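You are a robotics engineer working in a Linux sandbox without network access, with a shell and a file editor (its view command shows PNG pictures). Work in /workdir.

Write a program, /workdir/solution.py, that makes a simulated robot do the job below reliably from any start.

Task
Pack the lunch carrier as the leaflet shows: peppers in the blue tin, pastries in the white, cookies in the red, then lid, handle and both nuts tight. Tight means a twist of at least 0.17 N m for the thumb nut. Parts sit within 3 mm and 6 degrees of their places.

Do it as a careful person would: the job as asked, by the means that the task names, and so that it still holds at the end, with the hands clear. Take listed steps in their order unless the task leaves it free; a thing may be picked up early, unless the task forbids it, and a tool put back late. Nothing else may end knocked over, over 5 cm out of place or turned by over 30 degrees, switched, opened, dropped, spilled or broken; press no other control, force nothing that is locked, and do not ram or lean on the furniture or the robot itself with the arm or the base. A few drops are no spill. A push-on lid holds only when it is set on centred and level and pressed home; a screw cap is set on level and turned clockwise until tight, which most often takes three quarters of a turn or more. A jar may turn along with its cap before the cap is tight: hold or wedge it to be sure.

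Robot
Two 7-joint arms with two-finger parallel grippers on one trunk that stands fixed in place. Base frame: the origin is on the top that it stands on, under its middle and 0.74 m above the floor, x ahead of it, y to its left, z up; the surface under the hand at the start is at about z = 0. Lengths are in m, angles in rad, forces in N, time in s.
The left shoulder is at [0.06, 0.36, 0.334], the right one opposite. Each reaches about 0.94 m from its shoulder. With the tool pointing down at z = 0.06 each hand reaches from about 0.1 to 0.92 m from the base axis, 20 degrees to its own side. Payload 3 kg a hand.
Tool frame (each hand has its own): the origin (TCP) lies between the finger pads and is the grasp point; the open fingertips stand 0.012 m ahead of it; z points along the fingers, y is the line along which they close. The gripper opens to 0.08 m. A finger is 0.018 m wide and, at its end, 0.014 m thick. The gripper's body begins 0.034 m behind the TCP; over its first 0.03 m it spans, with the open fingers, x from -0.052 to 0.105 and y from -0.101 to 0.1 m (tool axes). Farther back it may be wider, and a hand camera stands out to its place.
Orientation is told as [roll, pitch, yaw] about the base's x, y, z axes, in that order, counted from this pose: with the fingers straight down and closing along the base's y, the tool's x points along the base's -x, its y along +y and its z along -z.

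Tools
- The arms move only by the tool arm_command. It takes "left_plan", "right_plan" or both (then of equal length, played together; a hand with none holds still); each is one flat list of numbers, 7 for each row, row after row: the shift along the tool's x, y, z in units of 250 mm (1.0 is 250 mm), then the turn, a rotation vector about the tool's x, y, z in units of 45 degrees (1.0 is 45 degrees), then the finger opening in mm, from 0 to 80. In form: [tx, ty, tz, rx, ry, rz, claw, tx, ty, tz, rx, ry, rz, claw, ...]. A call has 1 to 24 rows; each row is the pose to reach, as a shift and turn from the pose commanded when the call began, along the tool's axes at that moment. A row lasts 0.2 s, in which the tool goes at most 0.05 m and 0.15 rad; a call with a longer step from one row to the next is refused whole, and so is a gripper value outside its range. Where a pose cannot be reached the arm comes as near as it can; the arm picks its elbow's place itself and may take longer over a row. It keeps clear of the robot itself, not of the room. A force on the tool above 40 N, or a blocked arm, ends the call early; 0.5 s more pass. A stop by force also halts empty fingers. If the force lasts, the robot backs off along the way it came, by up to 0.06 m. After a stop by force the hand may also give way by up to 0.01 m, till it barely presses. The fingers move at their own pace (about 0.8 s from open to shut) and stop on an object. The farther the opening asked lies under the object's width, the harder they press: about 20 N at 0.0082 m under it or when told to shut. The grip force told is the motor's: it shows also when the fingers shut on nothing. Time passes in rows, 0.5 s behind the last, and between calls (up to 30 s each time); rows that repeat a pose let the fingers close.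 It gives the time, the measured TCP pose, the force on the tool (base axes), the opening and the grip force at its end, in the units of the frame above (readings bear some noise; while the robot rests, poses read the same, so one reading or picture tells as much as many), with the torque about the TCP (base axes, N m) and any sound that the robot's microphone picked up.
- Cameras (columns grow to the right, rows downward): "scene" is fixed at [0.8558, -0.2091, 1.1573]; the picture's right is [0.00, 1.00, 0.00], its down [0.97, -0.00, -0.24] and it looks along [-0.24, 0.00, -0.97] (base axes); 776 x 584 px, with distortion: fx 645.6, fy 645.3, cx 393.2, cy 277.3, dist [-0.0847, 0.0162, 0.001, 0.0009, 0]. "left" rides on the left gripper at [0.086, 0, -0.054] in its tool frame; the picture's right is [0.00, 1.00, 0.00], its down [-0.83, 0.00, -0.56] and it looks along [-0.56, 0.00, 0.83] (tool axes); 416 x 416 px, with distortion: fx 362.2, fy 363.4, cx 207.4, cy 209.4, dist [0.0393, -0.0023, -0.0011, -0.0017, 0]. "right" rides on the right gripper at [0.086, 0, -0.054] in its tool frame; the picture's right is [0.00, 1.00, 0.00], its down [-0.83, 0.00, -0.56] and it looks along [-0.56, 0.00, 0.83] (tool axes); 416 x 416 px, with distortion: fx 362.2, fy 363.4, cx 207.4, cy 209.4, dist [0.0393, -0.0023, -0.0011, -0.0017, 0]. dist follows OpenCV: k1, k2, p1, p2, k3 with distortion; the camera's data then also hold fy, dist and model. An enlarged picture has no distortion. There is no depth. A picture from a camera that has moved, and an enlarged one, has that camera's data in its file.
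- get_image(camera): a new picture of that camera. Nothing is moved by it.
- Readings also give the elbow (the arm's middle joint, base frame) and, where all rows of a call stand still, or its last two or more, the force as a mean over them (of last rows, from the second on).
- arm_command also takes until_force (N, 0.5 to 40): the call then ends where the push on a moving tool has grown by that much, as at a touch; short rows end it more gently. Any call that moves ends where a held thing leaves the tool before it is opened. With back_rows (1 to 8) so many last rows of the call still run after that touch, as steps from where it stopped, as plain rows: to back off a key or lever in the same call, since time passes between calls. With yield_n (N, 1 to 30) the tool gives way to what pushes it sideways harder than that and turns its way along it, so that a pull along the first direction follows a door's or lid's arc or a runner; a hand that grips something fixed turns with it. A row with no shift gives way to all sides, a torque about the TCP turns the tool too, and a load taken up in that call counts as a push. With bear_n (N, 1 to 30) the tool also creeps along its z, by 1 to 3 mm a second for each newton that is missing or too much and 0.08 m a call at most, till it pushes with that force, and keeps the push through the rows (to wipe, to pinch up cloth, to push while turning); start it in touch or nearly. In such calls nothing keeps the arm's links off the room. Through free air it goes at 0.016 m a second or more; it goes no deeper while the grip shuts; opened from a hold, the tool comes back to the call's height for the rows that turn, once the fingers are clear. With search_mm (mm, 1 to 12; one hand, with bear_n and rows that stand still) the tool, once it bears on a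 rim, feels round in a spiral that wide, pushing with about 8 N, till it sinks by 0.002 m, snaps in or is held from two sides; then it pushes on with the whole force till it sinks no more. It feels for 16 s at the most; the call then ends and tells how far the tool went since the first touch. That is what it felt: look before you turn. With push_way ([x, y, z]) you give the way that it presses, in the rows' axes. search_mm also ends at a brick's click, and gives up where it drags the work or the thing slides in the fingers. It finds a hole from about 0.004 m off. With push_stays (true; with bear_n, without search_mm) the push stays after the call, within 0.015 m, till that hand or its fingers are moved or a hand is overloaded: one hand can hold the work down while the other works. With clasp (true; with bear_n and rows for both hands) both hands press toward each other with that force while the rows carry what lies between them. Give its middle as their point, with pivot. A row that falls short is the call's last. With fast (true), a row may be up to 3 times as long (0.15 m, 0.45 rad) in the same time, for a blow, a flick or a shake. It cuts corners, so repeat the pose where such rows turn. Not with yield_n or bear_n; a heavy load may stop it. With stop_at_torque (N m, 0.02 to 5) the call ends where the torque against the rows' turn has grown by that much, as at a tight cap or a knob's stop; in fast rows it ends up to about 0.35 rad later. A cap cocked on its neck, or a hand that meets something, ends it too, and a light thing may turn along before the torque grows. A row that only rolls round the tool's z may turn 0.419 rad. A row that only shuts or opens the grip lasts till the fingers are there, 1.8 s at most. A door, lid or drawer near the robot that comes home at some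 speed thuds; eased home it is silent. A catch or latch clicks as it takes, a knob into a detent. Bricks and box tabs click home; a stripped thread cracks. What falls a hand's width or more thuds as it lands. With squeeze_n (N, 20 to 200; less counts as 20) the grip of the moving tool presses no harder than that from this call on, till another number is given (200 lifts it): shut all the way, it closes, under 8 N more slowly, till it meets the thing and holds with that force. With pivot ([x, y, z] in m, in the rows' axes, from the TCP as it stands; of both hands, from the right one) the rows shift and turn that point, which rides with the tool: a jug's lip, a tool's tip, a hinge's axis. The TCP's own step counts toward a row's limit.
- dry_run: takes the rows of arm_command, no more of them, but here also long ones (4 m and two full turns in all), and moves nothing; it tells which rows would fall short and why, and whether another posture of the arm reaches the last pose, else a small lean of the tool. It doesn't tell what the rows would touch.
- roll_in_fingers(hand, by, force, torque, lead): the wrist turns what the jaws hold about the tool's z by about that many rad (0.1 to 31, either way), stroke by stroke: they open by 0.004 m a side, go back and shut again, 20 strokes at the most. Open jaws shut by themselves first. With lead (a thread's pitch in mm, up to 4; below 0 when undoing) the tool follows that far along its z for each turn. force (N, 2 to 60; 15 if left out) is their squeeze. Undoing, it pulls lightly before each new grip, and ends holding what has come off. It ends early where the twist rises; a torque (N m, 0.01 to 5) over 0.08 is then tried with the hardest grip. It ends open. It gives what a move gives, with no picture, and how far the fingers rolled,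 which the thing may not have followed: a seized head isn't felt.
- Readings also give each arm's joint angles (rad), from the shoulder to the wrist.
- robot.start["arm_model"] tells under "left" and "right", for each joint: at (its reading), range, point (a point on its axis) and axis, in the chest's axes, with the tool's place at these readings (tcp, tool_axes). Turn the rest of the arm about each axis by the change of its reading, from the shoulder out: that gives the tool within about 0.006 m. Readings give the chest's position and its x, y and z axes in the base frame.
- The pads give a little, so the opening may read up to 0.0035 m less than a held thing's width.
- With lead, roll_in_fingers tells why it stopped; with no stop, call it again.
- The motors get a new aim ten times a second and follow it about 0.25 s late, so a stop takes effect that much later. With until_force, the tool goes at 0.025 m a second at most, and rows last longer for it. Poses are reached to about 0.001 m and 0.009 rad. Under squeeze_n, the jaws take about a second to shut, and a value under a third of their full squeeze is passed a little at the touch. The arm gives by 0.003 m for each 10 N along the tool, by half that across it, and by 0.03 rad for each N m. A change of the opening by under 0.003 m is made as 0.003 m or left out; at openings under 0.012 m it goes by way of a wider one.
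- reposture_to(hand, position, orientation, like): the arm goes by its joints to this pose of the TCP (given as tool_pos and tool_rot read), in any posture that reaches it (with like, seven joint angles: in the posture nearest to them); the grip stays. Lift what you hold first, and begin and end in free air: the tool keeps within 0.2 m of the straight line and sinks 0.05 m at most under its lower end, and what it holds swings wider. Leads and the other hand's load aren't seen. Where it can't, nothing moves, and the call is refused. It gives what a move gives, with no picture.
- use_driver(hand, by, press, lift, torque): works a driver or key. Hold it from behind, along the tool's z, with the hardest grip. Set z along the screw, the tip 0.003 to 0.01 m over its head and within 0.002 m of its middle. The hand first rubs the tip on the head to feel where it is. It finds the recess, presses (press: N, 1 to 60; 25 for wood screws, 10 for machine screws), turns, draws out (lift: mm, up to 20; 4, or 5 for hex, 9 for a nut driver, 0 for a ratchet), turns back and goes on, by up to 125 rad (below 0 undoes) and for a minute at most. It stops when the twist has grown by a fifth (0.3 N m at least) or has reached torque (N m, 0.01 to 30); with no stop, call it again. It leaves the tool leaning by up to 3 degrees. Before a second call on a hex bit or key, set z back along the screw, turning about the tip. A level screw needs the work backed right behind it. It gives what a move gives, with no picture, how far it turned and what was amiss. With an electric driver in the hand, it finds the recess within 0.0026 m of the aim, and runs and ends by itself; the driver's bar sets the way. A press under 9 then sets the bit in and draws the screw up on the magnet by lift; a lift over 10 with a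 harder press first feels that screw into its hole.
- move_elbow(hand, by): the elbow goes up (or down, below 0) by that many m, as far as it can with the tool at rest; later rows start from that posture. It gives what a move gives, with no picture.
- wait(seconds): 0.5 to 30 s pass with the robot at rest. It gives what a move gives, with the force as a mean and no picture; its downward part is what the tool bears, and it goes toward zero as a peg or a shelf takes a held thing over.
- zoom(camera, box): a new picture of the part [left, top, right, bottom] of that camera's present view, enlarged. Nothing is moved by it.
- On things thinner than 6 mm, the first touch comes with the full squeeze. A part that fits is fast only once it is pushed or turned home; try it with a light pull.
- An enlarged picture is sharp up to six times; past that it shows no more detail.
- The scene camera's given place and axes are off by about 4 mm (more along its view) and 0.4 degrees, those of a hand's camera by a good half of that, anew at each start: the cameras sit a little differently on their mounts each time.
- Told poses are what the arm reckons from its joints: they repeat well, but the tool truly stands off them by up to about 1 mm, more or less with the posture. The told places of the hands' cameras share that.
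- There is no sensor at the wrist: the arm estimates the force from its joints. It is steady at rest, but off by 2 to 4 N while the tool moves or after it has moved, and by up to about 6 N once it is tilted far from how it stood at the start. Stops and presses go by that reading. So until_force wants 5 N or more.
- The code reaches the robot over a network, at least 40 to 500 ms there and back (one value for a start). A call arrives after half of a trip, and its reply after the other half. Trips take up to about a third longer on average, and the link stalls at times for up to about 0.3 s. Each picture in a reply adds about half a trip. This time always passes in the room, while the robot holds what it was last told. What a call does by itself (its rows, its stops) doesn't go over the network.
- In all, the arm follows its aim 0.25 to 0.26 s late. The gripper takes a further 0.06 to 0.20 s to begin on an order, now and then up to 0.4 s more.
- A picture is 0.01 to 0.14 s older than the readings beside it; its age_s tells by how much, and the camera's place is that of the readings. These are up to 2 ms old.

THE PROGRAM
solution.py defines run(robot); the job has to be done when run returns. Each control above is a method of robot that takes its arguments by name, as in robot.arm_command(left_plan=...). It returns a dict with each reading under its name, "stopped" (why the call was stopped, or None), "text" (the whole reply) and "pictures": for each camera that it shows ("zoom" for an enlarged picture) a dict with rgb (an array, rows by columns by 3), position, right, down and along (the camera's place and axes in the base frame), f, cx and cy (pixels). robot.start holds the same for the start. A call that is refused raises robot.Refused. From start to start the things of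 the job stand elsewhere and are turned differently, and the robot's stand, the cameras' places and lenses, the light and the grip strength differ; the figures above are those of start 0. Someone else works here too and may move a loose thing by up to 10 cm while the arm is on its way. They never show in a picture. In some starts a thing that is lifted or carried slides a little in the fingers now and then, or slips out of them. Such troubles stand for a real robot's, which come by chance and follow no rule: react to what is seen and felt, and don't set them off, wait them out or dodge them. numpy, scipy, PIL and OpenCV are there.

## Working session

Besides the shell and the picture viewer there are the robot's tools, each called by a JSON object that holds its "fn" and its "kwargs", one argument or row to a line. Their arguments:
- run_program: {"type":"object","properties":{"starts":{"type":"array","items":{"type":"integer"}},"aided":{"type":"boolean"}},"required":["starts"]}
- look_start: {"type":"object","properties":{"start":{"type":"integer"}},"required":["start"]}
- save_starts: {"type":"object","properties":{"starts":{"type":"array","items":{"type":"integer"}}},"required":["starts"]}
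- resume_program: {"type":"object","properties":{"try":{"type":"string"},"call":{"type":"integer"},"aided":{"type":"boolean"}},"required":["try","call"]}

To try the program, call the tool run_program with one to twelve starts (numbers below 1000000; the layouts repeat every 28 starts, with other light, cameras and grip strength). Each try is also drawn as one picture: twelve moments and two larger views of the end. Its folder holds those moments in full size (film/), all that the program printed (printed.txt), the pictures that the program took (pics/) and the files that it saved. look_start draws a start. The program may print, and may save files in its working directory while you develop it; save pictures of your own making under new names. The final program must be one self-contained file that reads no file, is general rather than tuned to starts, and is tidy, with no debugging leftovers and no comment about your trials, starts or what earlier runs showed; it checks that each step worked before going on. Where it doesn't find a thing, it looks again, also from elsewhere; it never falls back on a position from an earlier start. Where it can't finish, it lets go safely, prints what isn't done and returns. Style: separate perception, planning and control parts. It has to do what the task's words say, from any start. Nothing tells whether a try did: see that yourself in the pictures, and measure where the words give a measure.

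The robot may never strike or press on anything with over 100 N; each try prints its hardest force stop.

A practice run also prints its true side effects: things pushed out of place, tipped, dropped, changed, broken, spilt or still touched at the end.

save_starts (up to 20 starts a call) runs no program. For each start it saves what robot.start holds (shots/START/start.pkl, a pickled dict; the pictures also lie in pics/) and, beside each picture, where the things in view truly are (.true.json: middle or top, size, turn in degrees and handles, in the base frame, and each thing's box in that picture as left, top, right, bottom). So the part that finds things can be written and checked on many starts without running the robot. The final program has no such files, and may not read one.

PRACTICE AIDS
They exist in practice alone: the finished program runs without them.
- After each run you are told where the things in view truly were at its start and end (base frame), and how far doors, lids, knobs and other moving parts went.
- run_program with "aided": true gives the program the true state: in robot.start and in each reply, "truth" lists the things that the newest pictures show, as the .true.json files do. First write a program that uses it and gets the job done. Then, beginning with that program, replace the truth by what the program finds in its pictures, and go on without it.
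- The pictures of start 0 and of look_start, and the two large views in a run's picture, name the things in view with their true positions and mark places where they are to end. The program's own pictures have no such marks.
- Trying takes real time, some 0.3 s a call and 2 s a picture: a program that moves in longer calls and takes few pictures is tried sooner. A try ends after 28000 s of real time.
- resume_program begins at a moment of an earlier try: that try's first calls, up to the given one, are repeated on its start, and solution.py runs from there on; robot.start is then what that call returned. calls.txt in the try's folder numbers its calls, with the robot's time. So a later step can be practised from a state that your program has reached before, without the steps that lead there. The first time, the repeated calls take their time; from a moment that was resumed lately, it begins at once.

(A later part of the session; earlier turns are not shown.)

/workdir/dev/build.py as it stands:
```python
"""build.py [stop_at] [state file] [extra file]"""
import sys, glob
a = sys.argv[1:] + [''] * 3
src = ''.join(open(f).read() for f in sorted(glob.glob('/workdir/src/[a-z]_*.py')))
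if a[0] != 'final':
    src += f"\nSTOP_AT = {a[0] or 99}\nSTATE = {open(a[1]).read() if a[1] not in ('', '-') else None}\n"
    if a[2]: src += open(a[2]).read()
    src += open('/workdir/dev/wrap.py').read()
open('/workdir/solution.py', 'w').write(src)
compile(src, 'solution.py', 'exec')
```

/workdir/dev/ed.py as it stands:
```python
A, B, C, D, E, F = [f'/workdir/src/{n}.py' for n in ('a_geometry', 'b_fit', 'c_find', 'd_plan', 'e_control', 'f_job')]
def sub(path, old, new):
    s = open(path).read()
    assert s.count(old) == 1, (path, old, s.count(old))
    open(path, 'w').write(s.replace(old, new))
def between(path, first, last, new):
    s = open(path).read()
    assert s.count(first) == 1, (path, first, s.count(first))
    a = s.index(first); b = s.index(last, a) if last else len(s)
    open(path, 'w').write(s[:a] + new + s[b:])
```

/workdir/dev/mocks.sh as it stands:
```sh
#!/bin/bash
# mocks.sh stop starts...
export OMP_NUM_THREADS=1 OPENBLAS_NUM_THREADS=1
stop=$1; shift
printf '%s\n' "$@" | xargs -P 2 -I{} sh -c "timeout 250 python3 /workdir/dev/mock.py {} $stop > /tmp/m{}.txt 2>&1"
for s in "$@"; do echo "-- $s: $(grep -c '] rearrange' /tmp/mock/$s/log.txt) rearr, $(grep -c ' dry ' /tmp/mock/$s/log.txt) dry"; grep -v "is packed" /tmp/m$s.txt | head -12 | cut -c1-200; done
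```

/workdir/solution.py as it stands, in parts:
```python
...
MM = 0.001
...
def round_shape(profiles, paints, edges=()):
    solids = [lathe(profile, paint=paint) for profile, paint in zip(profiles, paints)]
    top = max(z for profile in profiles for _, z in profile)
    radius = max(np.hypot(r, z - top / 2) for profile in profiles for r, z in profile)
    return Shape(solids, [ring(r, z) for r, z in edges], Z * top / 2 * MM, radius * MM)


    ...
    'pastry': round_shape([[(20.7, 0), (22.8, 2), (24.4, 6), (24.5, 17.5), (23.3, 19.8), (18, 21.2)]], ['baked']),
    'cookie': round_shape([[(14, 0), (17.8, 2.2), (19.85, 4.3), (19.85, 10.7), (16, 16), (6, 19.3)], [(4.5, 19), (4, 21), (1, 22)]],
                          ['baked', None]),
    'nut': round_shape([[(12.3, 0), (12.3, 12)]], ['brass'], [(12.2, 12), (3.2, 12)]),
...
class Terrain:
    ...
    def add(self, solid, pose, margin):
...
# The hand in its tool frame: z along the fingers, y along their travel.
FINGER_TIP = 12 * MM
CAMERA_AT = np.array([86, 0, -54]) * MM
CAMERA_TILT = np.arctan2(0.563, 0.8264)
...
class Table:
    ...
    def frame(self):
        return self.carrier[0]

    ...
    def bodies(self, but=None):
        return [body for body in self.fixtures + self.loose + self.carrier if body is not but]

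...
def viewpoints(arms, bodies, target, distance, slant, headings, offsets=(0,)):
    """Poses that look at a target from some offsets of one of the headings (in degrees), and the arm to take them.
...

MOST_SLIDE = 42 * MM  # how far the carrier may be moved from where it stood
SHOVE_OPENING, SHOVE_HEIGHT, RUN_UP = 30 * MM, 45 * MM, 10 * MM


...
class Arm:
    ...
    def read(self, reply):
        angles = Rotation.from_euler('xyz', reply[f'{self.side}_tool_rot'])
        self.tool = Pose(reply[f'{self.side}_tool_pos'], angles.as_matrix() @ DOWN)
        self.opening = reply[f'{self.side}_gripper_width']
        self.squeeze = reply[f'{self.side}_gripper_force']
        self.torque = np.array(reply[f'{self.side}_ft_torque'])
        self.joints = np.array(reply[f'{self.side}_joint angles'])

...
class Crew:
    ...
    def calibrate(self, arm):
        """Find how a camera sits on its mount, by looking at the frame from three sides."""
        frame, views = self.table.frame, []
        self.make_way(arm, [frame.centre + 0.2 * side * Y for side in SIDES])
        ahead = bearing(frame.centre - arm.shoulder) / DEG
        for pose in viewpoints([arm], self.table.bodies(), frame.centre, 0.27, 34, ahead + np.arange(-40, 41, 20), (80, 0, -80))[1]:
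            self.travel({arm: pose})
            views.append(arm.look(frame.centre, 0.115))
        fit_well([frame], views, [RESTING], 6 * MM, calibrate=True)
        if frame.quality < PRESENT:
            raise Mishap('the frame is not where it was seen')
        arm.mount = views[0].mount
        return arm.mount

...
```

```bash
cd /workdir; for s in 20 11 23 16; do echo "== $s"; n=$(grep -n "] make_room" runs/045_start$s/log.txt | head -1 | cut -d: -f1); sed -n "$n,$((n+22))p" runs/045_start$s/log.txt | grep -v "elbow" | cut -c1-200 | head -14; grep "shove ->" runs/045_start$s/log.txt; done
```

```text
== 20
[ 114  237.9] make_room cookie
[ 115  257.6]     arm {'left_plan': 9} l [633.5   4.4 364. ] h-130.2 F[ 0.3 -3.   1.6] Tz-0.16 w53.6/0.0  
[ 117  257.6] shove 
[ 118  260.7]     arm {'right_plan': 10} r [ 408.5 -141.4   89.1] h135.0 F[1.9 0.1 2.4] Tz0.0 w30.1/0.1  
[ 120  264.3]     arm {'right_plan': 2, 'until_force': 7.0} r [ 408.6 -142.1   43.8] h135.0 F[ 3.  -0.5  1.3] Tz-0.17 w30.1/0.0  
[ 121  266.9]     arm {'right_plan': 3, 'until_force': 18.0} r [ 442.8 -175.8   45.8] h135.2 F[-1.8  4.8 -0.1] Tz-0.26 w30.4/0.3  
[ 122  267.8]     arm {'right_plan': 1} r [ 437.  -169.6   44.7] h135.1 F[ 2.9  0.8 -0.4] Tz-0.34 w30.1/0.1  
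[ 123  269.3]     arm {'right_plan': 4} r [ 437.1 -169.4  219.6] h135.2 F[ 2.5 -0.8  0.1] Tz-0.19 w30.1/0.0  
[ 123  269.3] survey
[ 124  274.3]     arm {'left_plan': 21, 'right_plan': 21} l [397.8 149.4 461. ] h0.1 F[ 1.8 -0.9 -1.7] Tz0.0 w53.6/0.0 r [ 307.1 -418.7  485.5] h-0.3 F[-0.3  0.8 -1. ] Tz0.0 w30.1/0.1  
[ 128  278.6]     arm {'left_plan': 6, 'right_plan': 6} l [560.3 249.6 356.7] h0.2 F[ 1.3 -3.1  0.4] Tz-0.17 w53.6/0.1 r [ 520.1 -280.6  427.8] h-0.1 F[-1.7 -1.1  1.3] Tz-0.15 w30.1/0.0  
[ 131  281.8]     arm {'left_plan': 6, 'right_plan': 6} l [561.1  30.6 356.4] h0.2 F[ 1.3 -1.8  0.3] Tz-0.18 w53.6/0.1 r [ 540.6 -518.9  427.3] h-0.1 F[-0.5 -2.9  1.3] Tz-0.3 w30.1/0.1  
[ 133  281.8] survey -> 
food mat p=[525.69  95.31  -0.01] yaw=-2.9 tilt=0.0 q=0.83
[ 133  281.8] shove -> right contact [ 415.73 -148.06   45.  ] h135 lean 30 shift [ 28.28 -28.28   0.  ] slid [ 27.41 -27.41   0.  ] cpu 15.0
== 11
[ 124  284.9] make_room cookie
[ 125  305.5]     arm {'right_plan': 7} r [ 644.7 -366.3  363.3] h130.0 F[ 0.7  3.6 -1. ] Tz0.0 w21.1/0.2  
[ 127  305.5] shove 
[ 128  311.2]     arm {'left_plan': 20} l [ 531.8 -110.5   89. ] h45.6 F[ 0.7 -0.2  1.1] Tz-0.4 w29.4/0.1  
[ 129  313.9]     arm {'left_plan': 2, 'until_force': 7.0} l [ 531.5 -110.5   44.7] h44.9 F[ 1.1 -1.6  0.6] Tz-0.48 w29.4/0.2  
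[ 130  316.8]     arm {'left_plan': 3, 'until_force': 18.0} l [ 497.5 -143.8   44.9] h45.1 F[ 4.5  5.1 -0.9] Tz-0.32 w29.7/0.2  
[ 131  317.8]     arm {'left_plan': 1} l [ 502.7 -138.6   45.5] h45.0 F[0.6 0.5 0. ] Tz-0.26 w29.4/0.0  
[ 132  319.5]     arm {'left_plan': 4} l [ 503.  -137.5  218.3] h45.0 F[-0.7  0.  -0.5] Tz-0.3 w29.4/0.0  
[ 132  319.5] survey
[ 133  325.2]     arm {'left_plan': 20, 'right_plan': 20} l [397.4 151.  460.9] h0.3 F[ 0.9 -0.6  0.7] Tz-0.21 w29.4/0.0 r [ 308.2 -420.1  484.6] h0.3 F[ 1.   2.8 -2.8] Tz0.16 w21.1/0.0  
[ 136  328.4]     arm {'left_plan': 6, 'right_plan': 6} l [560.1 250.9 356.3] h0.1 F[ 0.4 -0.8  1.7] Tz-0.28 w29.4/0.0 r [ 520.8 -280.4  426.6] h-0.2 F[-1.3  2.9 -1.4] Tz0.24 w21.1/0.1  
[ 139  332.3]     arm {'left_plan': 6, 'right_plan': 6} l [559.7  31.5 356.5] h0.0 F[ 0.7  0.4 -0.2] Tz-0.23 w29.4/0.1 r [ 540.2 -520.7  426.9] h-0.2 F[-0.4  4.4  0. ] Tz0.25 w21.1/0.0  
[ 141  332.3] survey -> 
food mat p=[518.69  97.58   0.01] yaw=-0.4 tilt=0.0 q=0.81
[ 141  332.3] shove -> left contact [ 523.88 -116.97   45.  ] h45 lean 45 shift [-28.28 -28.28   0.  ] slid [-26.61 -26.61   0.  ] cpu 12.7
== 23
[ 182  324.9] make_room nut
[ 183  344.5]     arm {'left_plan': 18} l [480.2 500.8 359.4] h-0.2 F[-1.  -0.2  0.3] Tz0.1 w28.1/0.1  
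[ 187  347.3] shove 
[ 188  350.8]     arm {'right_plan': 13} r [ 508.  -105.9   89.6] h105.2 F[ 0.6 -1.4 -1.5] Tz0.02 w29.6/0.0  
[ 190  354.3]     arm {'right_plan': 2, 'until_force': 7.0} r [ 508.1 -106.    44.6] h105.1 F[-0.9  1.3 -1.9] Tz-0.05 w29.6/0.1  
[ 191  356.9]     arm {'right_plan': 3, 'until_force': 18.0} r [ 520.7 -153.3   45.4] h105.4 F[-2.5  3.  -0.3] Tz0.06 w29.6/0.4  
[ 192  357.9]     arm {'right_plan': 1} r [ 518.2 -144.6   44.5] h105.3 F[ 0.3 -0.6  0.7] Tz-0.04 w29.6/0.0  
[ 193  359.5]     arm {'right_plan': 4} r [ 519.  -145.   219.8] h105.3 F[-0.6 -0.9 -0.4] Tz0.07 w29.6/0.0  
[ 193  359.5] survey
[ 194  363.2]     arm {'left_plan': 15, 'right_plan': 15} l [397.9 149.8 460.8] h0.0 F[0.3 0.4 0. ] Tz0.28 w28.1/0.1 r [ 307.4 -420.   484.9] h-0.2 F[-1.6  1.1  0.4] Tz0.02 w29.6/0.1  
[ 197  365.6]     arm {'left_plan': 6, 'right_plan': 6} l [560.6 250.4 356.8] h0.1 F[-1.4  0.1 -1. ] Tz0.27 w28.1/0.0 r [ 520.7 -279.8  426.1] h0.2 F[ 0.4 -1.5  1.4] Tz-0.22 w29.6/0.1  
[ 200  367.9]     arm {'left_plan': 6, 'right_plan': 6} l [560.7  29.3 357.5] h0.1 F[ 0.1  1.1 -0.1] Tz0.29 w28.1/0.0 r [ 539.6 -520.5  426.6] h0.1 F[-1.3 -1.8  2.2] Tz-0.11 w29.6/0.1  
[ 202  367.9] survey -> 
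food mat p=[516.41  98.97   0.01] yaw=-0.4 tilt=0.0 q=0.78
[ 202  367.9] shove -> right contact [ 511.42 -115.48   45.  ] h105 lean 45 shift [ 10.35 -38.64   0.  ] slid [ 10.08 -37.6    0.  ] cpu 9.5
== 16
[ 170  303.3] make_room nut
[ 172  303.3] shove 
[ 173  323.1]     arm {'left_plan': 22} l [ 520.  -121.2   89.7] h44.8 F[ 0.3  0.3 -7.9] Tz0.45 w29.1/0.1  
[ 174  325.5]     arm {'left_plan': 2, 'until_force': 7.0} l [ 519.9 -121.2   44.7] h44.8 F[-0.8 -0.5 -4.5] Tz0.43 w29.1/0.0  
[ 175  328.1]     arm {'left_plan': 3, 'until_force': 18.0} l [ 487.2 -153.8   45.9] h44.9 F[ 4.8  2.6 -7.1] Tz0.22 w29.1/0.6  
[ 176  328.9]     arm {'left_plan': 1} l [ 491.  -149.5   44.7] h44.8 F[-1.3 -2.  -7. ] Tz0.37 w29.1/0.1  
[ 177  328.9] STALL left want [ 494.27 -146.73   45.9 ] h45 gap 4.451820015204947 0.37928605158149503 [ 0.78  0.87 -0.1   1.58  1.03  1.08  0.8 ] [ 0.11  0.41 -0.23  1.41  0.33  1.71 -2.57] every row 
[ 178  330.3]     arm {'left_plan': 4} l [ 491.4 -149.2  219.1] h45.0 F[-0.7 -2.4 -6.2] Tz0.33 w29.1/0.1  
[ 178  330.3] survey
[ 179  335.2]     arm {'left_plan': 21, 'right_plan': 21} l [399.1 149.8 462.3] h0.2 F[ 0.7 -0.3 -3.7] Tz-0.05 w29.1/0.0 r [ 308.1 -418.6  485.9] h-0.1 F[1.7 0.  0.9] Tz-0.09 w38.6/0.1  
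[ 182  338.1]     arm {'left_plan': 6, 'right_plan': 6} l [560.8 249.4 357.5] h0.1 F[ 0.6  0.2 -6.1] Tz0.34 w29.1/0.1 r [ 519.5 -280.6  427.3] h-0.2 F[1.1 0.6 1.4] Tz-0.06 w38.6/0.1  
[ 185  340.9]     arm {'left_plan': 6, 'right_plan': 6} l [561.3  30.6 357. ] h0.0 F[-0.6  1.3 -3.8] Tz0.14 w29.1/0.1 r [ 540.9 -519.5  427. ] h-0.2 F[0.9 0.4 1.2] Tz-0.29 w38.6/0.2  
[ 187  340.9] survey -> 
food mat p=[521.54 100.58   0.01] yaw=-0.1 tilt=0.0 q=0.84
[ 187  340.9] shove -> left contact [ 512.83 -127.81   45.  ] h45 lean 45 shift [-28.28 -28.28   0.  ] slid [-25.81 -25.81   0.  ] cpu 9.1
```

```bash
cd /workdir; grep -n -B14 -A6 "MISHAP" runs/045_start23/log.txt | cut -c1-330; echo; grep -n -B12 -A26 "MISHAP" runs/045_start16/log.txt | cut -c1-260
```

```text
131-[  81  184.3] pick -> True cpu 0.5
132-[  82  187.7]     arm {'right_plan': 11} r [ 529.2 -238.8  217.9] h177.8 F[-0.8 -1.8 -0.5] Tz0.05 w3.6/38.2  
133-[  84  190.5]     arm {'left_plan': 9} l [660.3  44.1 362.6] h-119.7 F[0.1 1.1 0.3] Tz0.14 w37.4/0.1  
134-[  85  190.5] gauge right  frame
135-[  85  190.5]  fit013 gauge | white tin p=[ 530.52 -183.06  178.15] yaw=177.9 tilt=0.2 q=0.65 d=[ 0.01  0.23 -0.7 ] r=[-0.07 -0.01  0.13] | frame p=[ 528.86 -183.78    0.  ] yaw=-1.9 tilt=0.0 q=0.58 d=[-0.01 -0.51  0.  ] r=[-0.   -0.    0.06] slips [[0.6, -0.2, -1.2], [-0.7, -0.6, -0.2]] paint 0.10 cpu 1.2
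136-[  85  190.5] gauge -> load in tool [ -0.99 -55.02  40.41] nominal [  0.  -55.8  39. ] rot [-1.17 -0.01 -0.11] cpu 1.3
137-[  86  194.7]     arm {'right_plan': 4, 'until_force': 7.0} r [ 528.6 -239.7  165.8] h177.8 F[-1.9  0.2 -2.9] Tz0.0 w3.6/38.2  
138-[  87  194.7]  fit014 holds | white tin p=[ 529.63 -184.22  126.5 ] yaw=177.9 tilt=0.5 q=0.95 d=[-0.23 -0.04  0.06] r=[-0.42 -0.03 -0.01] slips [[0.1, 0.2, -0.0]] paint 1.00 cpu 0.2
139-[  88  199.0]     arm {'right_plan': 4, 'until_force': 12.0} r [ 528.6 -239.4   93.2] h177.8 F[-3.6 -1.1  0.9] Tz0.12 w3.6/38.0 l changed by as much as was asked; the commanded pose now lies on the row's line, as far along as the tool got 
140-[  89  200.4]     arm {'right_plan': 1} r [ 528.6 -239.4   93.1] h177.8 F[-2.9 -0.9  0.4] Tz0.1 w20.7/0.1  
141-[  90  201.7]     arm {'right_plan': 3} r [ 528.6 -239.9  216.3] h177.9 F[-1.7 -0.5 -0.6] Tz0.0 w20.7/0.1  
142-[  92  204.6]     arm {'left_plan': 9} l [397.6  43.2 364.8] h-59.8 F[ 1.3 -0.6 -1.3] Tz-0.01 w37.4/0.1  
143-[  93  204.6] confirm white tin 
144-[  93  204.6]  fit015 fit_placed | white tin p=[ 530.34 -182.7    54.89] yaw=-1.9 tilt=0.4 q=0.73 d=[1.44 0.87 0.69] r=[ 0.36 -0.07 -0.01] | frame p=[ 529.07 -183.43   -0.  ] yaw=-1.8 tilt=0.0 q=0.56 d=[ 0.22  0.35 -0.  ] r=[-0.   0.   0.1] slips [[-0.7, -0.8, -0.1], [0.6, 0.6, 1.6]] paint 0.16 cpu 2.1
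145:[  93  204.6] MISHAP in confirm the white tin does not sit in its place
146-[  93  204.6] take_stock
147-[  93  204.6] survey
148-[  94  213.2]     arm {'left_plan': 24, 'right_plan': 24} l [398.8 150.  461.4] h0.0 F[ 1.  -1.2  0.6] Tz0.06 w37.4/0.0 r [ 309.6 -419.6  486.5] h0.1 F[-0.3  0.6  0.8] Tz0.02 w20.7/0.0  
149-[  95  215.3]     elbow right [-0.29 -0.8   0.06  2.34 -0.01  1.81 -0.26]  
150-[  98  218.4]     arm {'left_plan': 7, 'right_plan': 7} l [559.9 249.9 355.7] h0.0 F[0.7 0.5 0.4] Tz0.22 w37.4/0.1 r [ 520.1 -281.1  428. ] h-0.1 F[ 0.1 -1.   0.3] Tz-0.09 w20.7/0.0  
151-[ 101  221.4]     arm {'left_plan': 6, 'right_plan': 6} l [560.6  29.6 356.4] h0.0 F[ 1.6  0.2 -0.2] Tz0.13 w37.4/0.1 r [ 541.3 -519.9  426.5] h-0.1 F[-0.9 -3.3  0.4] Tz-0.1 w20.7/0.0  

290-white tin p=[ 437.46 -200.96   54.2 ] yaw=92.3 tilt=0.0 q=0.76
291-red tin p=[ 437.46 -200.96   92.2 ] yaw=92.3 tilt=0.0 q=0.79
292-lid p=[ 437.46 -200.96  122.  ] yaw=92.3 tilt=0.0 q=0.84
293-handle p=[ 437.46 -200.96  148.  ] yaw=92.3 tilt=0.0 q=0.67 cpu 9.0
294-[ 187  340.9] shove -> left contact [ 512.83 -127.81   45.  ] h45 lean 45 shift [-28.28 -28.28   0.  ] slid [-25.81 -25.81   0.  ] cpu 9.1
295-[ 187  340.9] choose nut  
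296-[ 189  340.9] choose -> left pick [ 501.35 -109.11   15.5 ] h-165 lean 0 release [ 440.31 -270.9   173.5 ] h-113 lean 0 gripcost 0.0 cpu 0.3
297-[ 189  340.9] pick nut 
298-[ 190  355.6]     arm {'left_plan': 24} l [ 501.4 -109.6   96.5] h-165.2 F[ 1.2 -1.8 -2.3] Tz0.27 w38.1/0.1  
299-[ 191  356.4]     arm {'left_plan': 1} l [ 501.2 -109.2   60.7] h-165.0 F[-0.1 -0.9 -3.9] Tz0.12 w38.1/0.0  
300-[ 192  356.4]  fit034 pick | nut p=[ 500.34 -108.22    0.  ] yaw=-165.0 tilt=0.0 q=0.75 d=[-1.01  0.89 -0.  ] r=[-0. -0.  0.] slips [[0.0, -0.0, -0.3]] 
301-[ 193  359.3]     arm {'left_plan': 3, 'until_force': 7.0} l [ 501.3 -107.8   21.5] h-164.8 F[ 0.4 -2.  -1.7] Tz-0.01 w38.1/0.1 l changed by as much as was asked; the commanded pose now lies on the row's line, as far along as the tool got 
302:[ 193  359.3] MISHAP in pick the fingers met something on their way down to the nut
303-[ 193  359.3] take_stock
304-[ 194  360.9]     arm {'left_plan': 5} l [ 498.4 -109.1  215.9] h-164.8 F[ 2.2  0.4 -3.4] Tz0.22 w38.1/0.0  
305-[ 194  360.9] survey
306-[ 195  366.0]     arm {'left_plan': 22, 'right_plan': 22} l [397.9 150.1 460.9] h-0.1 F[-0.9 -1.6 -4.8] Tz-0.09 w38.1/0.0 r [ 308.5 -419.9  484.5] h0.0 F[0.2 0.8 0.4] Tz-0.15 w38.6/0.0  
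307-[ 198  368.8]     arm {'left_plan': 6, 'right_plan': 6} l [560.5 249.1 356.8] h0.1 F[-0.8 -0.3 -3.5] Tz-0.01 w38.1/0.1 r [ 520.1 -280.6  427.2] h-0.1 F[0.8 0.1 0.8] Tz-0.08 w38.6/0.0  
308-[ 201  371.8]     arm {'left_plan': 6, 'right_plan': 6} l [560.4  29.2 357.6] h-0.1 F[-2.3 -1.3 -6. ] Tz0.22 w38.1/0.1 r [ 540.6 -519.5  426.8] h-0.1 F[ 2.  -0.4  1.4] Tz-0.16 w38.6/0.2  
309-[ 203  371.8] survey -> 
310-food mat p=[521.54 100.58   0.01] yaw=-0.1 tilt=0.0 q=0.84
311-tin mat p=[ 505.18 -472.7     0.01] yaw=0.7 tilt=0.0 q=0.73
312-leaflet p=[343.72 139.1    0.01] yaw=-2.8 tilt=0.0 q=0.84
313-pastry p=[551.39  -0.17   8.  ] yaw=0.0 tilt=0.0 q=0.91
314-pastry p=[554.67  73.25   8.  ] yaw=0.0 tilt=0.0 q=0.90
315-cookie p=[427.19 245.66   8.  ] yaw=0.0 tilt=0.0 q=0.89
316-cookie p=[500.4  183.65   8.  ] yaw=-0.0 tilt=0.0 q=0.89
317-cookie p=[477.22 -21.16   8.  ] yaw=-0.0 tilt=0.0 q=0.88
318-nut p=[569.99 287.93  -0.  ] yaw=0.0 tilt=0.0 q=0.87
319-cookie p=[477.62  56.32   8.  ] yaw=-0.0 tilt=0.0 q=0.87
320-pepper p=[628.44 135.1    8.  ] yaw=0.0 tilt=0.0 q=0.68
321-nut p=[ 501.3  -108.96    0.  ] yaw=0.0 tilt=0.0 q=0.68
322-pepper p=[626.38 226.75   8.  ] yaw=0.0 tilt=0.0 q=0.68
323-pepper p=[640.89 -37.7    8.  ] yaw=0.0 tilt=0.0 q=0.62
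324-pepper p=[682.9   38.88  15.67] yaw=-0.2 tilt=80.6 q=0.42
325-frame p=[ 436.41 -201.58    0.  ] yaw=92.8 tilt=0.0 q=0.67
326-blue tin p=[ 436.41 -201.58    4.3 ] yaw=92.8 tilt=0.0 q=0.77
327-white tin p=[ 436.41 -201.57   54.2 ] yaw=92.8 tilt=0.0 q=0.76
328-red tin p=[ 436.41 -201.57   92.2 ] yaw=92.8 tilt=0.0 q=0.79
```

View /workdir/runs/045_start23/fit015_fit_placed.jpg

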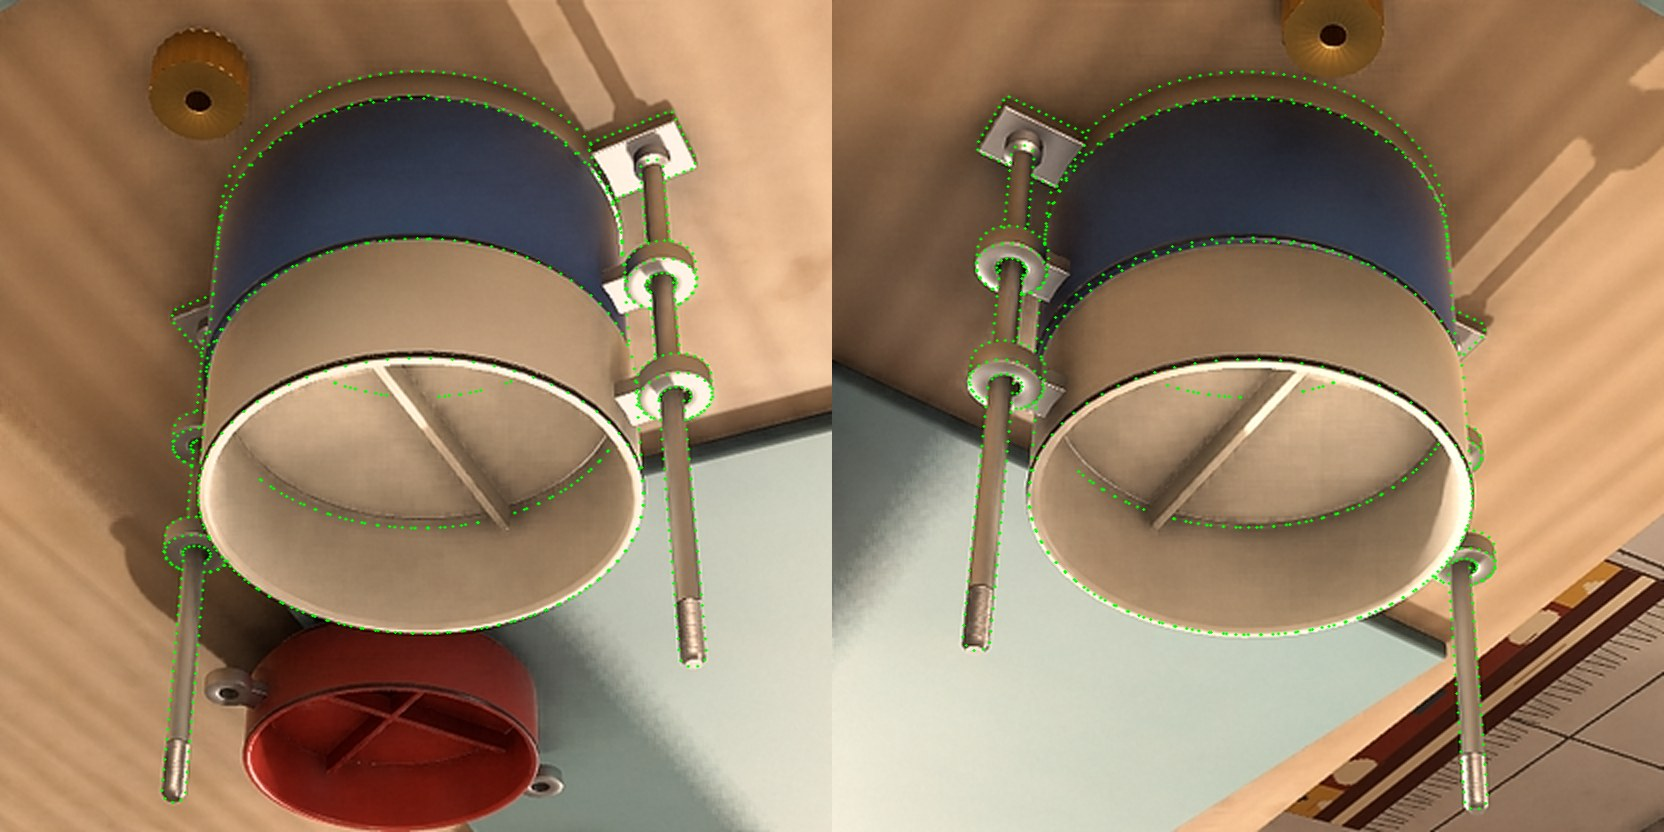

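```bash
cd /workdir; grep -h " fit[0-9]* " runs/045_start23/log.txt | sed -E 's/p=\[[^]]*\]//g; s/d=\[[^]]*\]//g; s/r=\[[^]]*\]//g; s/slips.*\]\]//' | cut -c1-170 | head -50
```

```text
[  17   29.2]  fit001 calibrate | frame  yaw=-1.9 tilt=0.0 q=0.64    paint 1.00 cpu 0.5 mount [1.16 2.91 1.31] [ 0.04 -0.04 -0.12]
[  24   46.0]  fit002 calibrate | frame  yaw=-2.0 tilt=0.0 q=0.62    paint 1.00 cpu 0.6 mount [ 0.67  0.45 -3.79] [ 0.22  0.01 -0.04]
[  28   74.0]  fit003 locate | nut  yaw=-0.0 tilt=0.0 q=0.84    nut at [612.87 143.48  14.  ] lodges False cpu 1
[  34   95.1]  fit004 pick | nut  yaw=-135.0 tilt=0.0 q=0.84    
[  38   99.9]  fit005 holds | nut  yaw=-135.0 tilt=0.2 q=0.86    paint 1.00 cpu 0.1
[  56  143.1]  fit006 pick | blue tin  yaw=82.6 tilt=0.0 q=0.70    
[  60  148.9]  fit007 holds | blue tin  yaw=82.8 tilt=1.0 q=0.80    paint 1.00 cpu 0.2
[  65  157.3]  fit008 gauge | blue tin  yaw=178.7 tilt=0.3 q=0.71   | frame  yaw=-1.8 tilt=0.0 q=0.66    paint 1.00 cpu 1.2
[  67  161.9]  fit009 holds | blue tin  yaw=178.1 tilt=0.4 q=0.90    paint 1.00 cpu 0.2
[  73  173.2]  fit010 fit_placed | blue tin  yaw=-2.1 tilt=0.1 q=0.76   | frame  yaw=-2.0 tilt=0.0 q=0.53    paint 1.00 cpu 1.4
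[  77  178.5]  fit011 pick | white tin  yaw=132.4 tilt=0.0 q=0.68    
[  81  184.3]  fit012 holds | white tin  yaw=132.6 tilt=1.3 q=0.93    paint 1.00 cpu 0.2
[  85  190.5]  fit013 gauge | white tin  yaw=177.9 tilt=0.2 q=0.65   | frame  yaw=-1.9 tilt=0.0 q=0.58    paint 0.10 cpu 1.2
[  87  194.7]  fit014 holds | white tin  yaw=177.9 tilt=0.5 q=0.95    paint 1.00 cpu 0.2
[  93  204.6]  fit015 fit_placed | white tin  yaw=-1.9 tilt=0.4 q=0.73   | frame  yaw=-1.8 tilt=0.0 q=0.56    paint 0.16 cpu 2.1
[ 116  236.2]  fit016 fit_placed | white tin  yaw=-2.2 tilt=1.2 q=0.74   | frame  yaw=-2.1 tilt=0.0 q=0.43    paint 1.00 cpu 1.8
[ 120  240.8]  fit017 pick | red tin  yaw=119.6 tilt=0.0 q=0.84    
[ 124  246.7]  fit018 holds | red tin  yaw=119.9 tilt=0.5 q=0.81    paint 1.00 cpu 0.2
[ 129  254.2]  fit019 gauge | red tin  yaw=-178.4 tilt=0.5 q=0.67   | frame  yaw=-1.8 tilt=0.0 q=0.64    paint 1.00 cpu 1.4
[ 131  258.2]  fit020 holds | red tin  yaw=178.6 tilt=1.9 q=0.86    paint 1.00 cpu 0.2
[ 137  266.4]  fit021 fit_placed | red tin  yaw=-1.4 tilt=0.4 q=0.78   | frame  yaw=-1.9 tilt=0.0 q=0.56    paint 1.00 cpu 2.4
[ 141  273.5]  fit022 pick | lid  yaw=60.0 tilt=0.0 q=0.87    
[ 145  278.6]  fit023 holds | lid  yaw=60.0 tilt=0.1 q=0.88    paint 1.00 cpu 0.1
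[ 149  285.4]  fit024 gauge | lid  yaw=42.9 tilt=0.8 q=0.78   | red tin  yaw=-1.5 tilt=0.0 q=0.73    paint 1.00 cpu 0.8
[ 151  290.0]  fit025 holds | lid  yaw=43.4 tilt=1.0 q=0.79    paint 1.00 cpu 0.1
[ 158  296.5]  fit026 fit_placed | lid  yaw=-1.5 tilt=0.6 q=0.85   | red tin  yaw=-2.0 tilt=0.0 q=0.72    paint 1.00 cpu 1.0
[ 164  303.5]  fit027 pick | handle  yaw=94.1 tilt=0.0 q=0.69    
[ 168  308.7]  fit028 holds | handle  yaw=94.0 tilt=0.6 q=0.63    paint 1.00 cpu 0.2
[ 172  314.9]  fit029 gauge | handle  yaw=178.0 tilt=0.7 q=0.60   | frame  yaw=-1.8 tilt=0.0 q=0.56    paint 1.00 cpu 1.4
[ 174  318.2]  fit030 holds | handle  yaw=178.5 tilt=0.8 q=0.63    paint 1.00 cpu 0.2
[ 182  324.9]  fit031 fit_placed | handle  yaw=-1.5 tilt=0.2 q=0.66   | frame  yaw=-1.8 tilt=0.0 q=0.55    paint 1.00 cpu 3.2
[ 206  380.5]  fit032 pick | nut  yaw=-45.0 tilt=0.0 q=0.79    
[ 210  385.3]  fit033 holds | nut  yaw=-45.0 tilt=0.6 q=0.78    paint 1.00 cpu 0.1
[ 215  391.7]  fit034 gauge | nut  yaw=-29.0 tilt=1.2 q=0.86   | frame  yaw=-4.7 tilt=0.0 q=0.59    paint 1.00 cpu 1.5
[ 217  394.9]  fit035 holds | nut  yaw=-29.8 tilt=0.5 q=0.87    paint 1.00 cpu 0.1
[ 223  400.9]  fit036 fit_placed | nut  yaw=-4.7 tilt=2.2 q=0.80   | frame  yaw=-4.5 tilt=0.0 q=0.64    paint 1.00 cpu 2.3
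```

```bash
cd /workdir; cp -r src /tmp/src045; python3 dev/build.py final; python3 - <<'EOF'
import ast, re, collections
src = open('solution.py').read()
tree = ast.parse(src)
names = collections.Counter(re.findall(r'[A-Za-z_][A-Za-z_0-9]*', src))
defs = set()
for n in ast.walk(tree):
    if isinstance(n, (ast.FunctionDef, ast.ClassDef)): defs.add(n.name)
    if isinstance(n, ast.Name) and isinstance(n.ctx, ast.Store): defs.add(n.id)
    if isinstance(n, ast.arg): defs.add(n.arg)
    if isinstance(n, ast.Attribute) and isinstance(n.ctx, ast.Store): defs.add(n.attr)
    if isinstance(n, ast.alias): defs.add((n.asname or n.name).split('.')[0])
print('once:', [d for d in defs if names[d] < 2])
L = src.splitlines(); print(len(L), 'lines; longest', max(map(len, L)), [i + 1 for i, l in enumerate(L) if len(l) > 130])
print([l for l in L if re.search(r'\b(open|pickle|truth|trial|start \d|runs?/|debug|TODO)\b', l) and ('open(' in l or 'pickle' in l or 'truth' in l or 'TODO' in l or 'debug' in l)])
print([l.strip() for l in L if 'print(' in l])
EOF
cat src/b_fit.py
```

```text
once: ['__matmul__', '__post_init__', 'FINGER_TIP', '__call__']
2426 lines; longest 132 [287, 1982]
[]
["print(f'While {name}: {trouble}.')", "print(f'While taking the hands away: {trouble}.')", "print('Not done: ' + ', '.join(name for name, _ in steps) + '.' if steps else 'The carrier is packed.')"]
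# ======================================================================================================
# Perception: pictures, and the fitting of known shapes to their edges
# ======================================================================================================

class View:
    """One picture with its camera. `blinds` are placed solids that may hide what is looked for."""

    def __init__(self, picture, mount=None, blinds=()):
        self.rgb = np.asarray(picture['rgb'])
        axes = np.c_[picture['right'], picture['down'], picture['along']]
        self.told = Pose(picture['position'], Rotation.from_matrix(axes).as_matrix())
        self.mount = mount or Pose()
        self.focal = np.array([picture['f'], picture.get('fy', picture['f'])], float)
        self.middle = np.array([picture['cx'], picture['cy']], float)
        self.lens = np.array(picture.get('dist', np.zeros(5)), float)
        self.size = np.array(self.rgb.shape[1::-1])
        self.blinds = list(blinds)
        self.slip = np.zeros(3)
        red, green, blue = cv2.split(cv2.GaussianBlur(self.rgb.astype(np.float32), (0, 0), 0.8))
        self.tones = cv2.merge([(red + green + blue) / 3, 1.6 * (red - green), 1.6 * ((red + green) / 2 - blue)])

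    @property
    def camera(self):
        return (self.told @ self.mount).shifted(self.slip)

    def project(self, points):
        local = self.camera.inverse()(np.atleast_2d(points))
        x, y = np.clip(local[:, :2] / np.maximum(local[:, 2:], 1e-3), -2, 2).T
        k1, k2, p1, p2, _ = self.lens
        r2 = x * x + y * y
        grow = 1 + k1 * r2 + k2 * r2 * r2
        bent = np.c_[x * grow + 2 * p1 * x * y + p2 * (r2 + 2 * x * x),
                     y * grow + p1 * (r2 + 2 * y * y) + 2 * p2 * x * y]
        return bent * self.focal + self.middle

    def rays(self, pixels):
        matrix = np.array([[self.focal[0], 0, self.middle[0]], [0, self.focal[1], self.middle[1]], [0, 0, 1]])
        flat = cv2.undistortPoints(np.array(pixels, float).reshape(-1, 1, 2), matrix, self.lens)[:, 0]
        return unit(np.c_[flat, np.ones(len(flat))] @ self.camera.R.T)

    def on_plane(self, pixels, z):
        rays, eye = self.rays(pixels), self.camera.p
        return eye + rays * (z - eye[2]) / np.minimum(rays[:, 2:], -1e-3)

    def scale(self, point):
        """Pixels per metre at a point."""
        return self.focal[0] / max((point - self.camera.p) @ self.camera.R[:, 2], 0.02)

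    @cached_property
    def free_area(self):
        """A mask of the picture without its border and its blinds."""
        mask = np.pad(np.ones(self.size[::-1] - 6, np.uint8), 3)
        for solid, pose, _ in self.blinds:
            if self.camera.inverse()(pose(solid.points))[:, 2].min() > 0.01:
                hull = cv2.convexHull(self.project(pose(solid.points)).astype(np.int32))
                cv2.fillConvexPoly(mask, hull, 0)
        return cv2.erode(mask, np.ones((9, 9)))

    def inside(self, pixels, border=3):
        return ((pixels > border) & (pixels < self.size - 1 - border)).all(1)

    def sees(self, points, blinds=()):
        """Which points lie in the picture and are not hidden."""
        points = np.atleast_2d(points)
        return self.inside(self.project(points)) & unhidden(points, self.camera.p, [*self.blinds, *blinds])


def unhidden(points, eye, blinds):
    seen = np.ones(len(points), bool)
    for solid, pose, margin in blinds:
        back = pose.inverse()
        seen &= ~solid.hides(back(points), back(eye), margin)
    return seen


def sample(image, pixels):
    pixels = np.asarray(pixels, np.float32)
    return cv2.remap(image, pixels[..., 0], pixels[..., 1], cv2.INTER_LINEAR, borderMode=cv2.BORDER_REPLICATE)


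def blinds_of(bodies, margin=0.7 * MM):
    return [(solid, body.pose, margin) for body in bodies for solid in body.shape.solids]


def outline(view, points):
    """Evenly spaced points on the outline of a convex piece, with the outline's direction."""
    pixels = view.project(points)
    order = cv2.convexHull(pixels.astype(np.float32), returnPoints=False)[:, 0]
    order = np.append(order, order[0])
    run = np.r_[0, np.cumsum(np.linalg.norm(np.diff(pixels[order], axis=0), axis=1))]
    count = int(np.clip(run[-1] / 4, 12, 110))
    stations = (np.arange(count) + 0.5) * run[-1] / count
    leg = np.clip(np.searchsorted(run, stations) - 1, 0, len(order) - 2)
    share = ((stations - run[leg]) / np.maximum(run[leg + 1] - run[leg], 1e-9))[:, None]
    start, end = points[order[leg]], points[order[leg + 1]]
    return start + share * (end - start), unit(end - start)


def contours(view, body, blinds=(), whole=False):
    """The visible contour points of a body and their normals in the picture; with `whole`, all that face the camera."""
    solids = body.shape.solids
    curves = [outline(view, body.pose(solid.points)) for solid in solids if solid.drawn]
    curves += [(body.pose(points), tangents @ body.pose.R.T) for points, tangents in body.shape.edges]
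    points, tangents = (np.vstack(part) for part in zip(*curves))
    lifted, own = points + unit(view.camera.p - points) * 2.5 * MM, blinds_of([body], -0.35 * MM)
    seen = unhidden(lifted, view.camera.p, own) if whole else view.sees(lifted, [*own, *blinds])
    points, tangents = points[seen], tangents[seen]
    run = unit(view.project(points + tangents * 1e-4) - view.project(points))
    return points, np.c_[run[:, 1], -run[:, 0]]


def edge_peaks(view, pixels, normals, reach):
    """Along each normal, the offsets and strengths (0 to 1) of the clearest edges within reach."""
    step = max(1.0, reach / 16)
    offsets = np.arange(-reach - 2 * step, reach + 2.01 * step, step)
    along = np.c_[-normals[:, 1], normals[:, 0]][:, None]
    spots = pixels[:, None] + offsets[None, :, None] * normals[:, None]
    profile = sum(sample(view.tones, spots + side * 1.5 * along) for side in (-1, 0, 1)) / 3
    slope = np.linalg.norm(profile[:, 2:] - profile[:, :-2], axis=2) / (profile[:, 1:-1, 0] + 50)
    before, here, after = slope[:, :-2], slope[:, 1:-1], slope[:, 2:]
    strength = np.where((here >= before) & (here > after), here ** 2 / (here ** 2 + 0.11 ** 2), 0)
    fine = 0.5 * (before - after) / np.minimum(before - 2 * here + after, -1e-9)
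    best = np.argsort(-strength * np.exp(-0.5 * (offsets[2:-2] / reach) ** 2), axis=1)[:, :4]
    rows = np.arange(len(pixels))[:, None]
    return offsets[2:-2][best] + step * np.clip(fine[rows, best], -1, 1), strength[rows, best]


def belief(shifts, turns, axes=np.eye(3)):
    """How firmly a pose is known, from its spreads in millimetres and degrees along and about some axes."""
    spreads = np.broadcast_to(shifts, 3) * MM, np.broadcast_to(turns, 3) * DEG
    return block_diag(*(axes @ np.diag(spread ** -2.0) @ axes.T for spread in spreads))


LOOSE = belief(5, 10)
RESTING = belief((20, 20, 0.02), (0.01, 0.01, 20))  # flat on its support, anywhere
STANDING = belief((2.5, 2.5, 0.02), (0.01, 0.01, 1.5))  # flat on its support, about where it was last seen
LYING = belief((5, 5, 0.3), (0.01, 0.01, 1))  # flat on the floor of a tin
MOUNTED, FIXED = belief(2, 0.3), belief(1e-4, 1e-5)
PRESENT, CERTAIN = 0.38, 0.5  # the least quality of a fit that counts: for an expected pose, and for any pose
EDGE_NOISE = 2.0  # pixels; neighbouring samples share their errors, so this is set high


def fit(bodies, views, beliefs, reach=4 * MM, scenery=(), calibrate=False, nudge=()):
    """Move the bodies until their contours lie on the pictures' edges. Returns the merit of the outcome.

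    `beliefs` tells for each body how firmly its present pose is known. Each view may slip off its told place a little;
    with `calibrate`, the mount of the camera that took them is fitted too. `nudge` offsets the start of the search.
    Each body's quality is set to the share of its contour that found an edge.
    """
    starts = [Pose(body.centre, body.pose.R) for body in bodies]
    first_view, first_mount = 6 * len(bodies), 6 * len(bodies) + 3 * len(views)
    slip = (0.4 if calibrate else 1.2) * MM
    prior = block_diag(*beliefs, np.eye(3 * len(views)) / slip ** 2, MOUNTED if calibrate else FIXED)

    def offsets():
        moves = [np.r_[body.centre - start.p, turn_vector(body.pose.R @ start.R.T)] for body, start in zip(bodies, starts)]
        mount = np.r_[views[0].mount.p, turn_vector(views[0].mount.R)] * calibrate
        return np.concatenate(moves + [view.slip for view in views] + [mount])

    def move(change):
        for b, body in enumerate(bodies):
            rotation = turn(change[6 * b + 3:6 * b + 6]) @ body.pose.R
            body.pose = Pose(body.centre + change[6 * b:6 * b + 3] - rotation @ body.shape.centre, rotation)
        for v, view in enumerate(views):
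            view.slip = view.slip + change[first_view + 3 * v:first_view + 3 * v + 3]
            if calibrate:
                view.mount = view.mount @ Pose(change[first_mount:first_mount + 3], turn(change[first_mount + 3:]))

    move(np.r_[nudge, np.zeros(len(prior) - len(nudge))] - offsets() * (np.arange(len(prior)) >= first_view))
    for narrowing in (1.0, 0.5, 0.25, 0.1):
        marks = []
        for (b, body), (v, view) in itertools.product(enumerate(bodies), enumerate(views)):
            others = blinds_of([other for other in (*bodies, *scenery) if other is not body])
            points, normals = contours(view, body, others)
            if len(points) > 5:
                span = max(3.0, reach * narrowing * view.scale(body.centre))
                pixels = view.project(points)
                peaks, strengths = edge_peaks(view, pixels, normals, span)
                targets = (pixels * normals).sum(1)[:, None] + peaks
                marks.append((b, v, body.pose.inverse()(points), normals, targets, strengths, span))
        for tightening in (0.6, 0.45, 0.33):
            normal_matrix, pull, support = prior.copy(), -prior @ offsets(), np.zeros((len(bodies), 2))
            for b, v, local, normals, targets, strengths, span in marks:
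                body, view = bodies[b], views[v]
                points, camera = body.pose(local), view.camera
                misses = targets - (view.project(points) * normals).sum(1)[:, None]
                likely = strengths * np.exp(-0.5 * (misses / (span * tightening)) ** 2)
                miss = (likely * misses).sum(1) / (likely.sum(1) + 1e-9)
                weight = likely.sum(1) / (likely.sum(1) + 0.25) / max(EDGE_NOISE, span * tightening) ** 2
                seen = camera.inverse()(points)
                slope = np.c_[normals, -(normals * seen[:, :2]).sum(1) / seen[:, 2]] * view.focal[0] / seen[:, 2:]
                world = slope @ camera.R.T
                jacobian = np.c_[world, np.cross(points - body.centre, world), -world, -slope, -np.cross(seen, slope)]
                if body.shape.round:
                    jacobian[:, 3:6] -= np.outer(jacobian[:, 3:6] @ body.pose.R[:, 2], body.pose.R[:, 2])
                slots = np.r_[6 * b + np.arange(6), first_view + 3 * v + np.arange(3), first_mount + np.arange(6)]
                normal_matrix[np.ix_(slots, slots)] += jacobian.T @ (jacobian * weight[:, None])
                pull[slots] += jacobian.T @ (weight * miss)
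                tolerance = max(1.2, 0.4 * MM * view.scale(body.centre))
                support[b] += (strengths * np.exp(-0.5 * (misses / tolerance) ** 2)).max(1).sum(), len(points)
            move(np.linalg.solve(normal_matrix, pull))
    for body, (found, sought) in zip(bodies, support):
        body.quality = found / max(sought, 25)
    return sum(body.quality for body in bodies) - 0.003 * offsets() @ prior @ offsets()


def fit_well(bodies, views, beliefs, reach=4 * MM, scenery=(), calibrate=False):
    """Fit from several starts and keep the best outcome, since a contour may lock on to a neighbouring edge."""
    poses, nudges = [body.pose for body in bodies], [()]
    for b, (body, firmness) in enumerate(zip(bodies, beliefs)):
        for block, step in ((np.s_[:3], 4 * MM), (np.s_[3:], 5 * DEG))[:1 if body.shape.round else 2]:
            values, axes = np.linalg.eigh(firmness[block, block])
            nudges += [np.r_[np.zeros(6 * b + (block.start or 0)), side * step * axis]
                       for value, axis in zip(values, axes.T) if value ** -0.5 > 0.39 * step for side in SIDES]

    def merit(nudge):
        for body, pose in zip(bodies, poses):
            body.pose = pose
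        return fit(bodies, views, beliefs, reach, scenery, calibrate, nudge)

    merit(max(nudges, key=merit))
```

```bash
cd /workdir; sed -n '287p;1982p' solution.py; python3 - <<'EOF'
import sys; sys.path.insert(0,'dev')
from ed import *
sub(A, "FINGER_TIP = 12 * MM\n", "")
sub(A, """    'cookie': round_shape([[(14, 0), (17.8, 2.2), (19.85, 4.3), (19.85, 10.7), (16, 16), (6, 19.3)], [(4.5, 19), (4, 21), (1, 22)]],
                          ['baked', None]),""", """    'cookie': round_shape([[(14, 0), (17.8, 2.2), (19.85, 4.3), (19.85, 10.7), (16, 16), (6, 19.3)],
                           [(4.5, 19), (4, 21), (1, 22)]], ['baked', None]),""")
sub(E, """        for pose in viewpoints([arm], self.table.bodies(), frame.centre, 0.27, 34, ahead + np.arange(-40, 41, 20), (80, 0, -80))[1]:
""", """        headings = ahead + np.arange(-40, 41, 20)
        for pose in viewpoints([arm], self.table.bodies(), frame.centre, 0.27, 34, headings, (80, 0, -80))[1]:
""")
sub(D, """

MOST_SLIDE = 42 * MM""", """

# ======================================================================================================
# Planning: making room at the carrier's foot
# ======================================================================================================

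MOST_SLIDE = 42 * MM""")
EOF
python3 dev/build.py final; bash dev/mocks.sh 99 20 3; rm -rf /tmp/src045; cp -r src /tmp/src045; md5sum solution.py; tail -5 solution.py
```

```text
    'cookie': round_shape([[(14, 0), (17.8, 2.2), (19.85, 4.3), (19.85, 10.7), (16, 16), (6, 19.3)], [(4.5, 19), (4, 21), (1, 22)]],
        for pose in viewpoints([arm], self.table.bodies(), frame.centre, 0.27, 34, ahead + np.arange(-40, 41, 20), (80, 0, -80))[1]:
-- 20: 0 rearr, 0 dry
[592 665] end
start 20 cpu 24 {'elbow': 19.0, 'hinge': 0.538, 'link': 0.043, 'hand': 1.0, 'repost': 0.0}
-- 3: 1 rearr, 0 dry
[618 712] end
start 3 cpu 35 {'elbow': 22.0, 'hinge': 0.51, 'link': 0.039, 'hand': 1.0, 'repost': 0.0}
895097d5167d0cc81678eca547093709  solution.py
    steps = packer.steps()
    while steps and packer.persist(*steps[0]):
        steps.pop(0)
    packer.retire()
    print('Not done: ' + ', '.join(name for name, _ in steps) + '.' if steps else 'The carrier is packed.')
```

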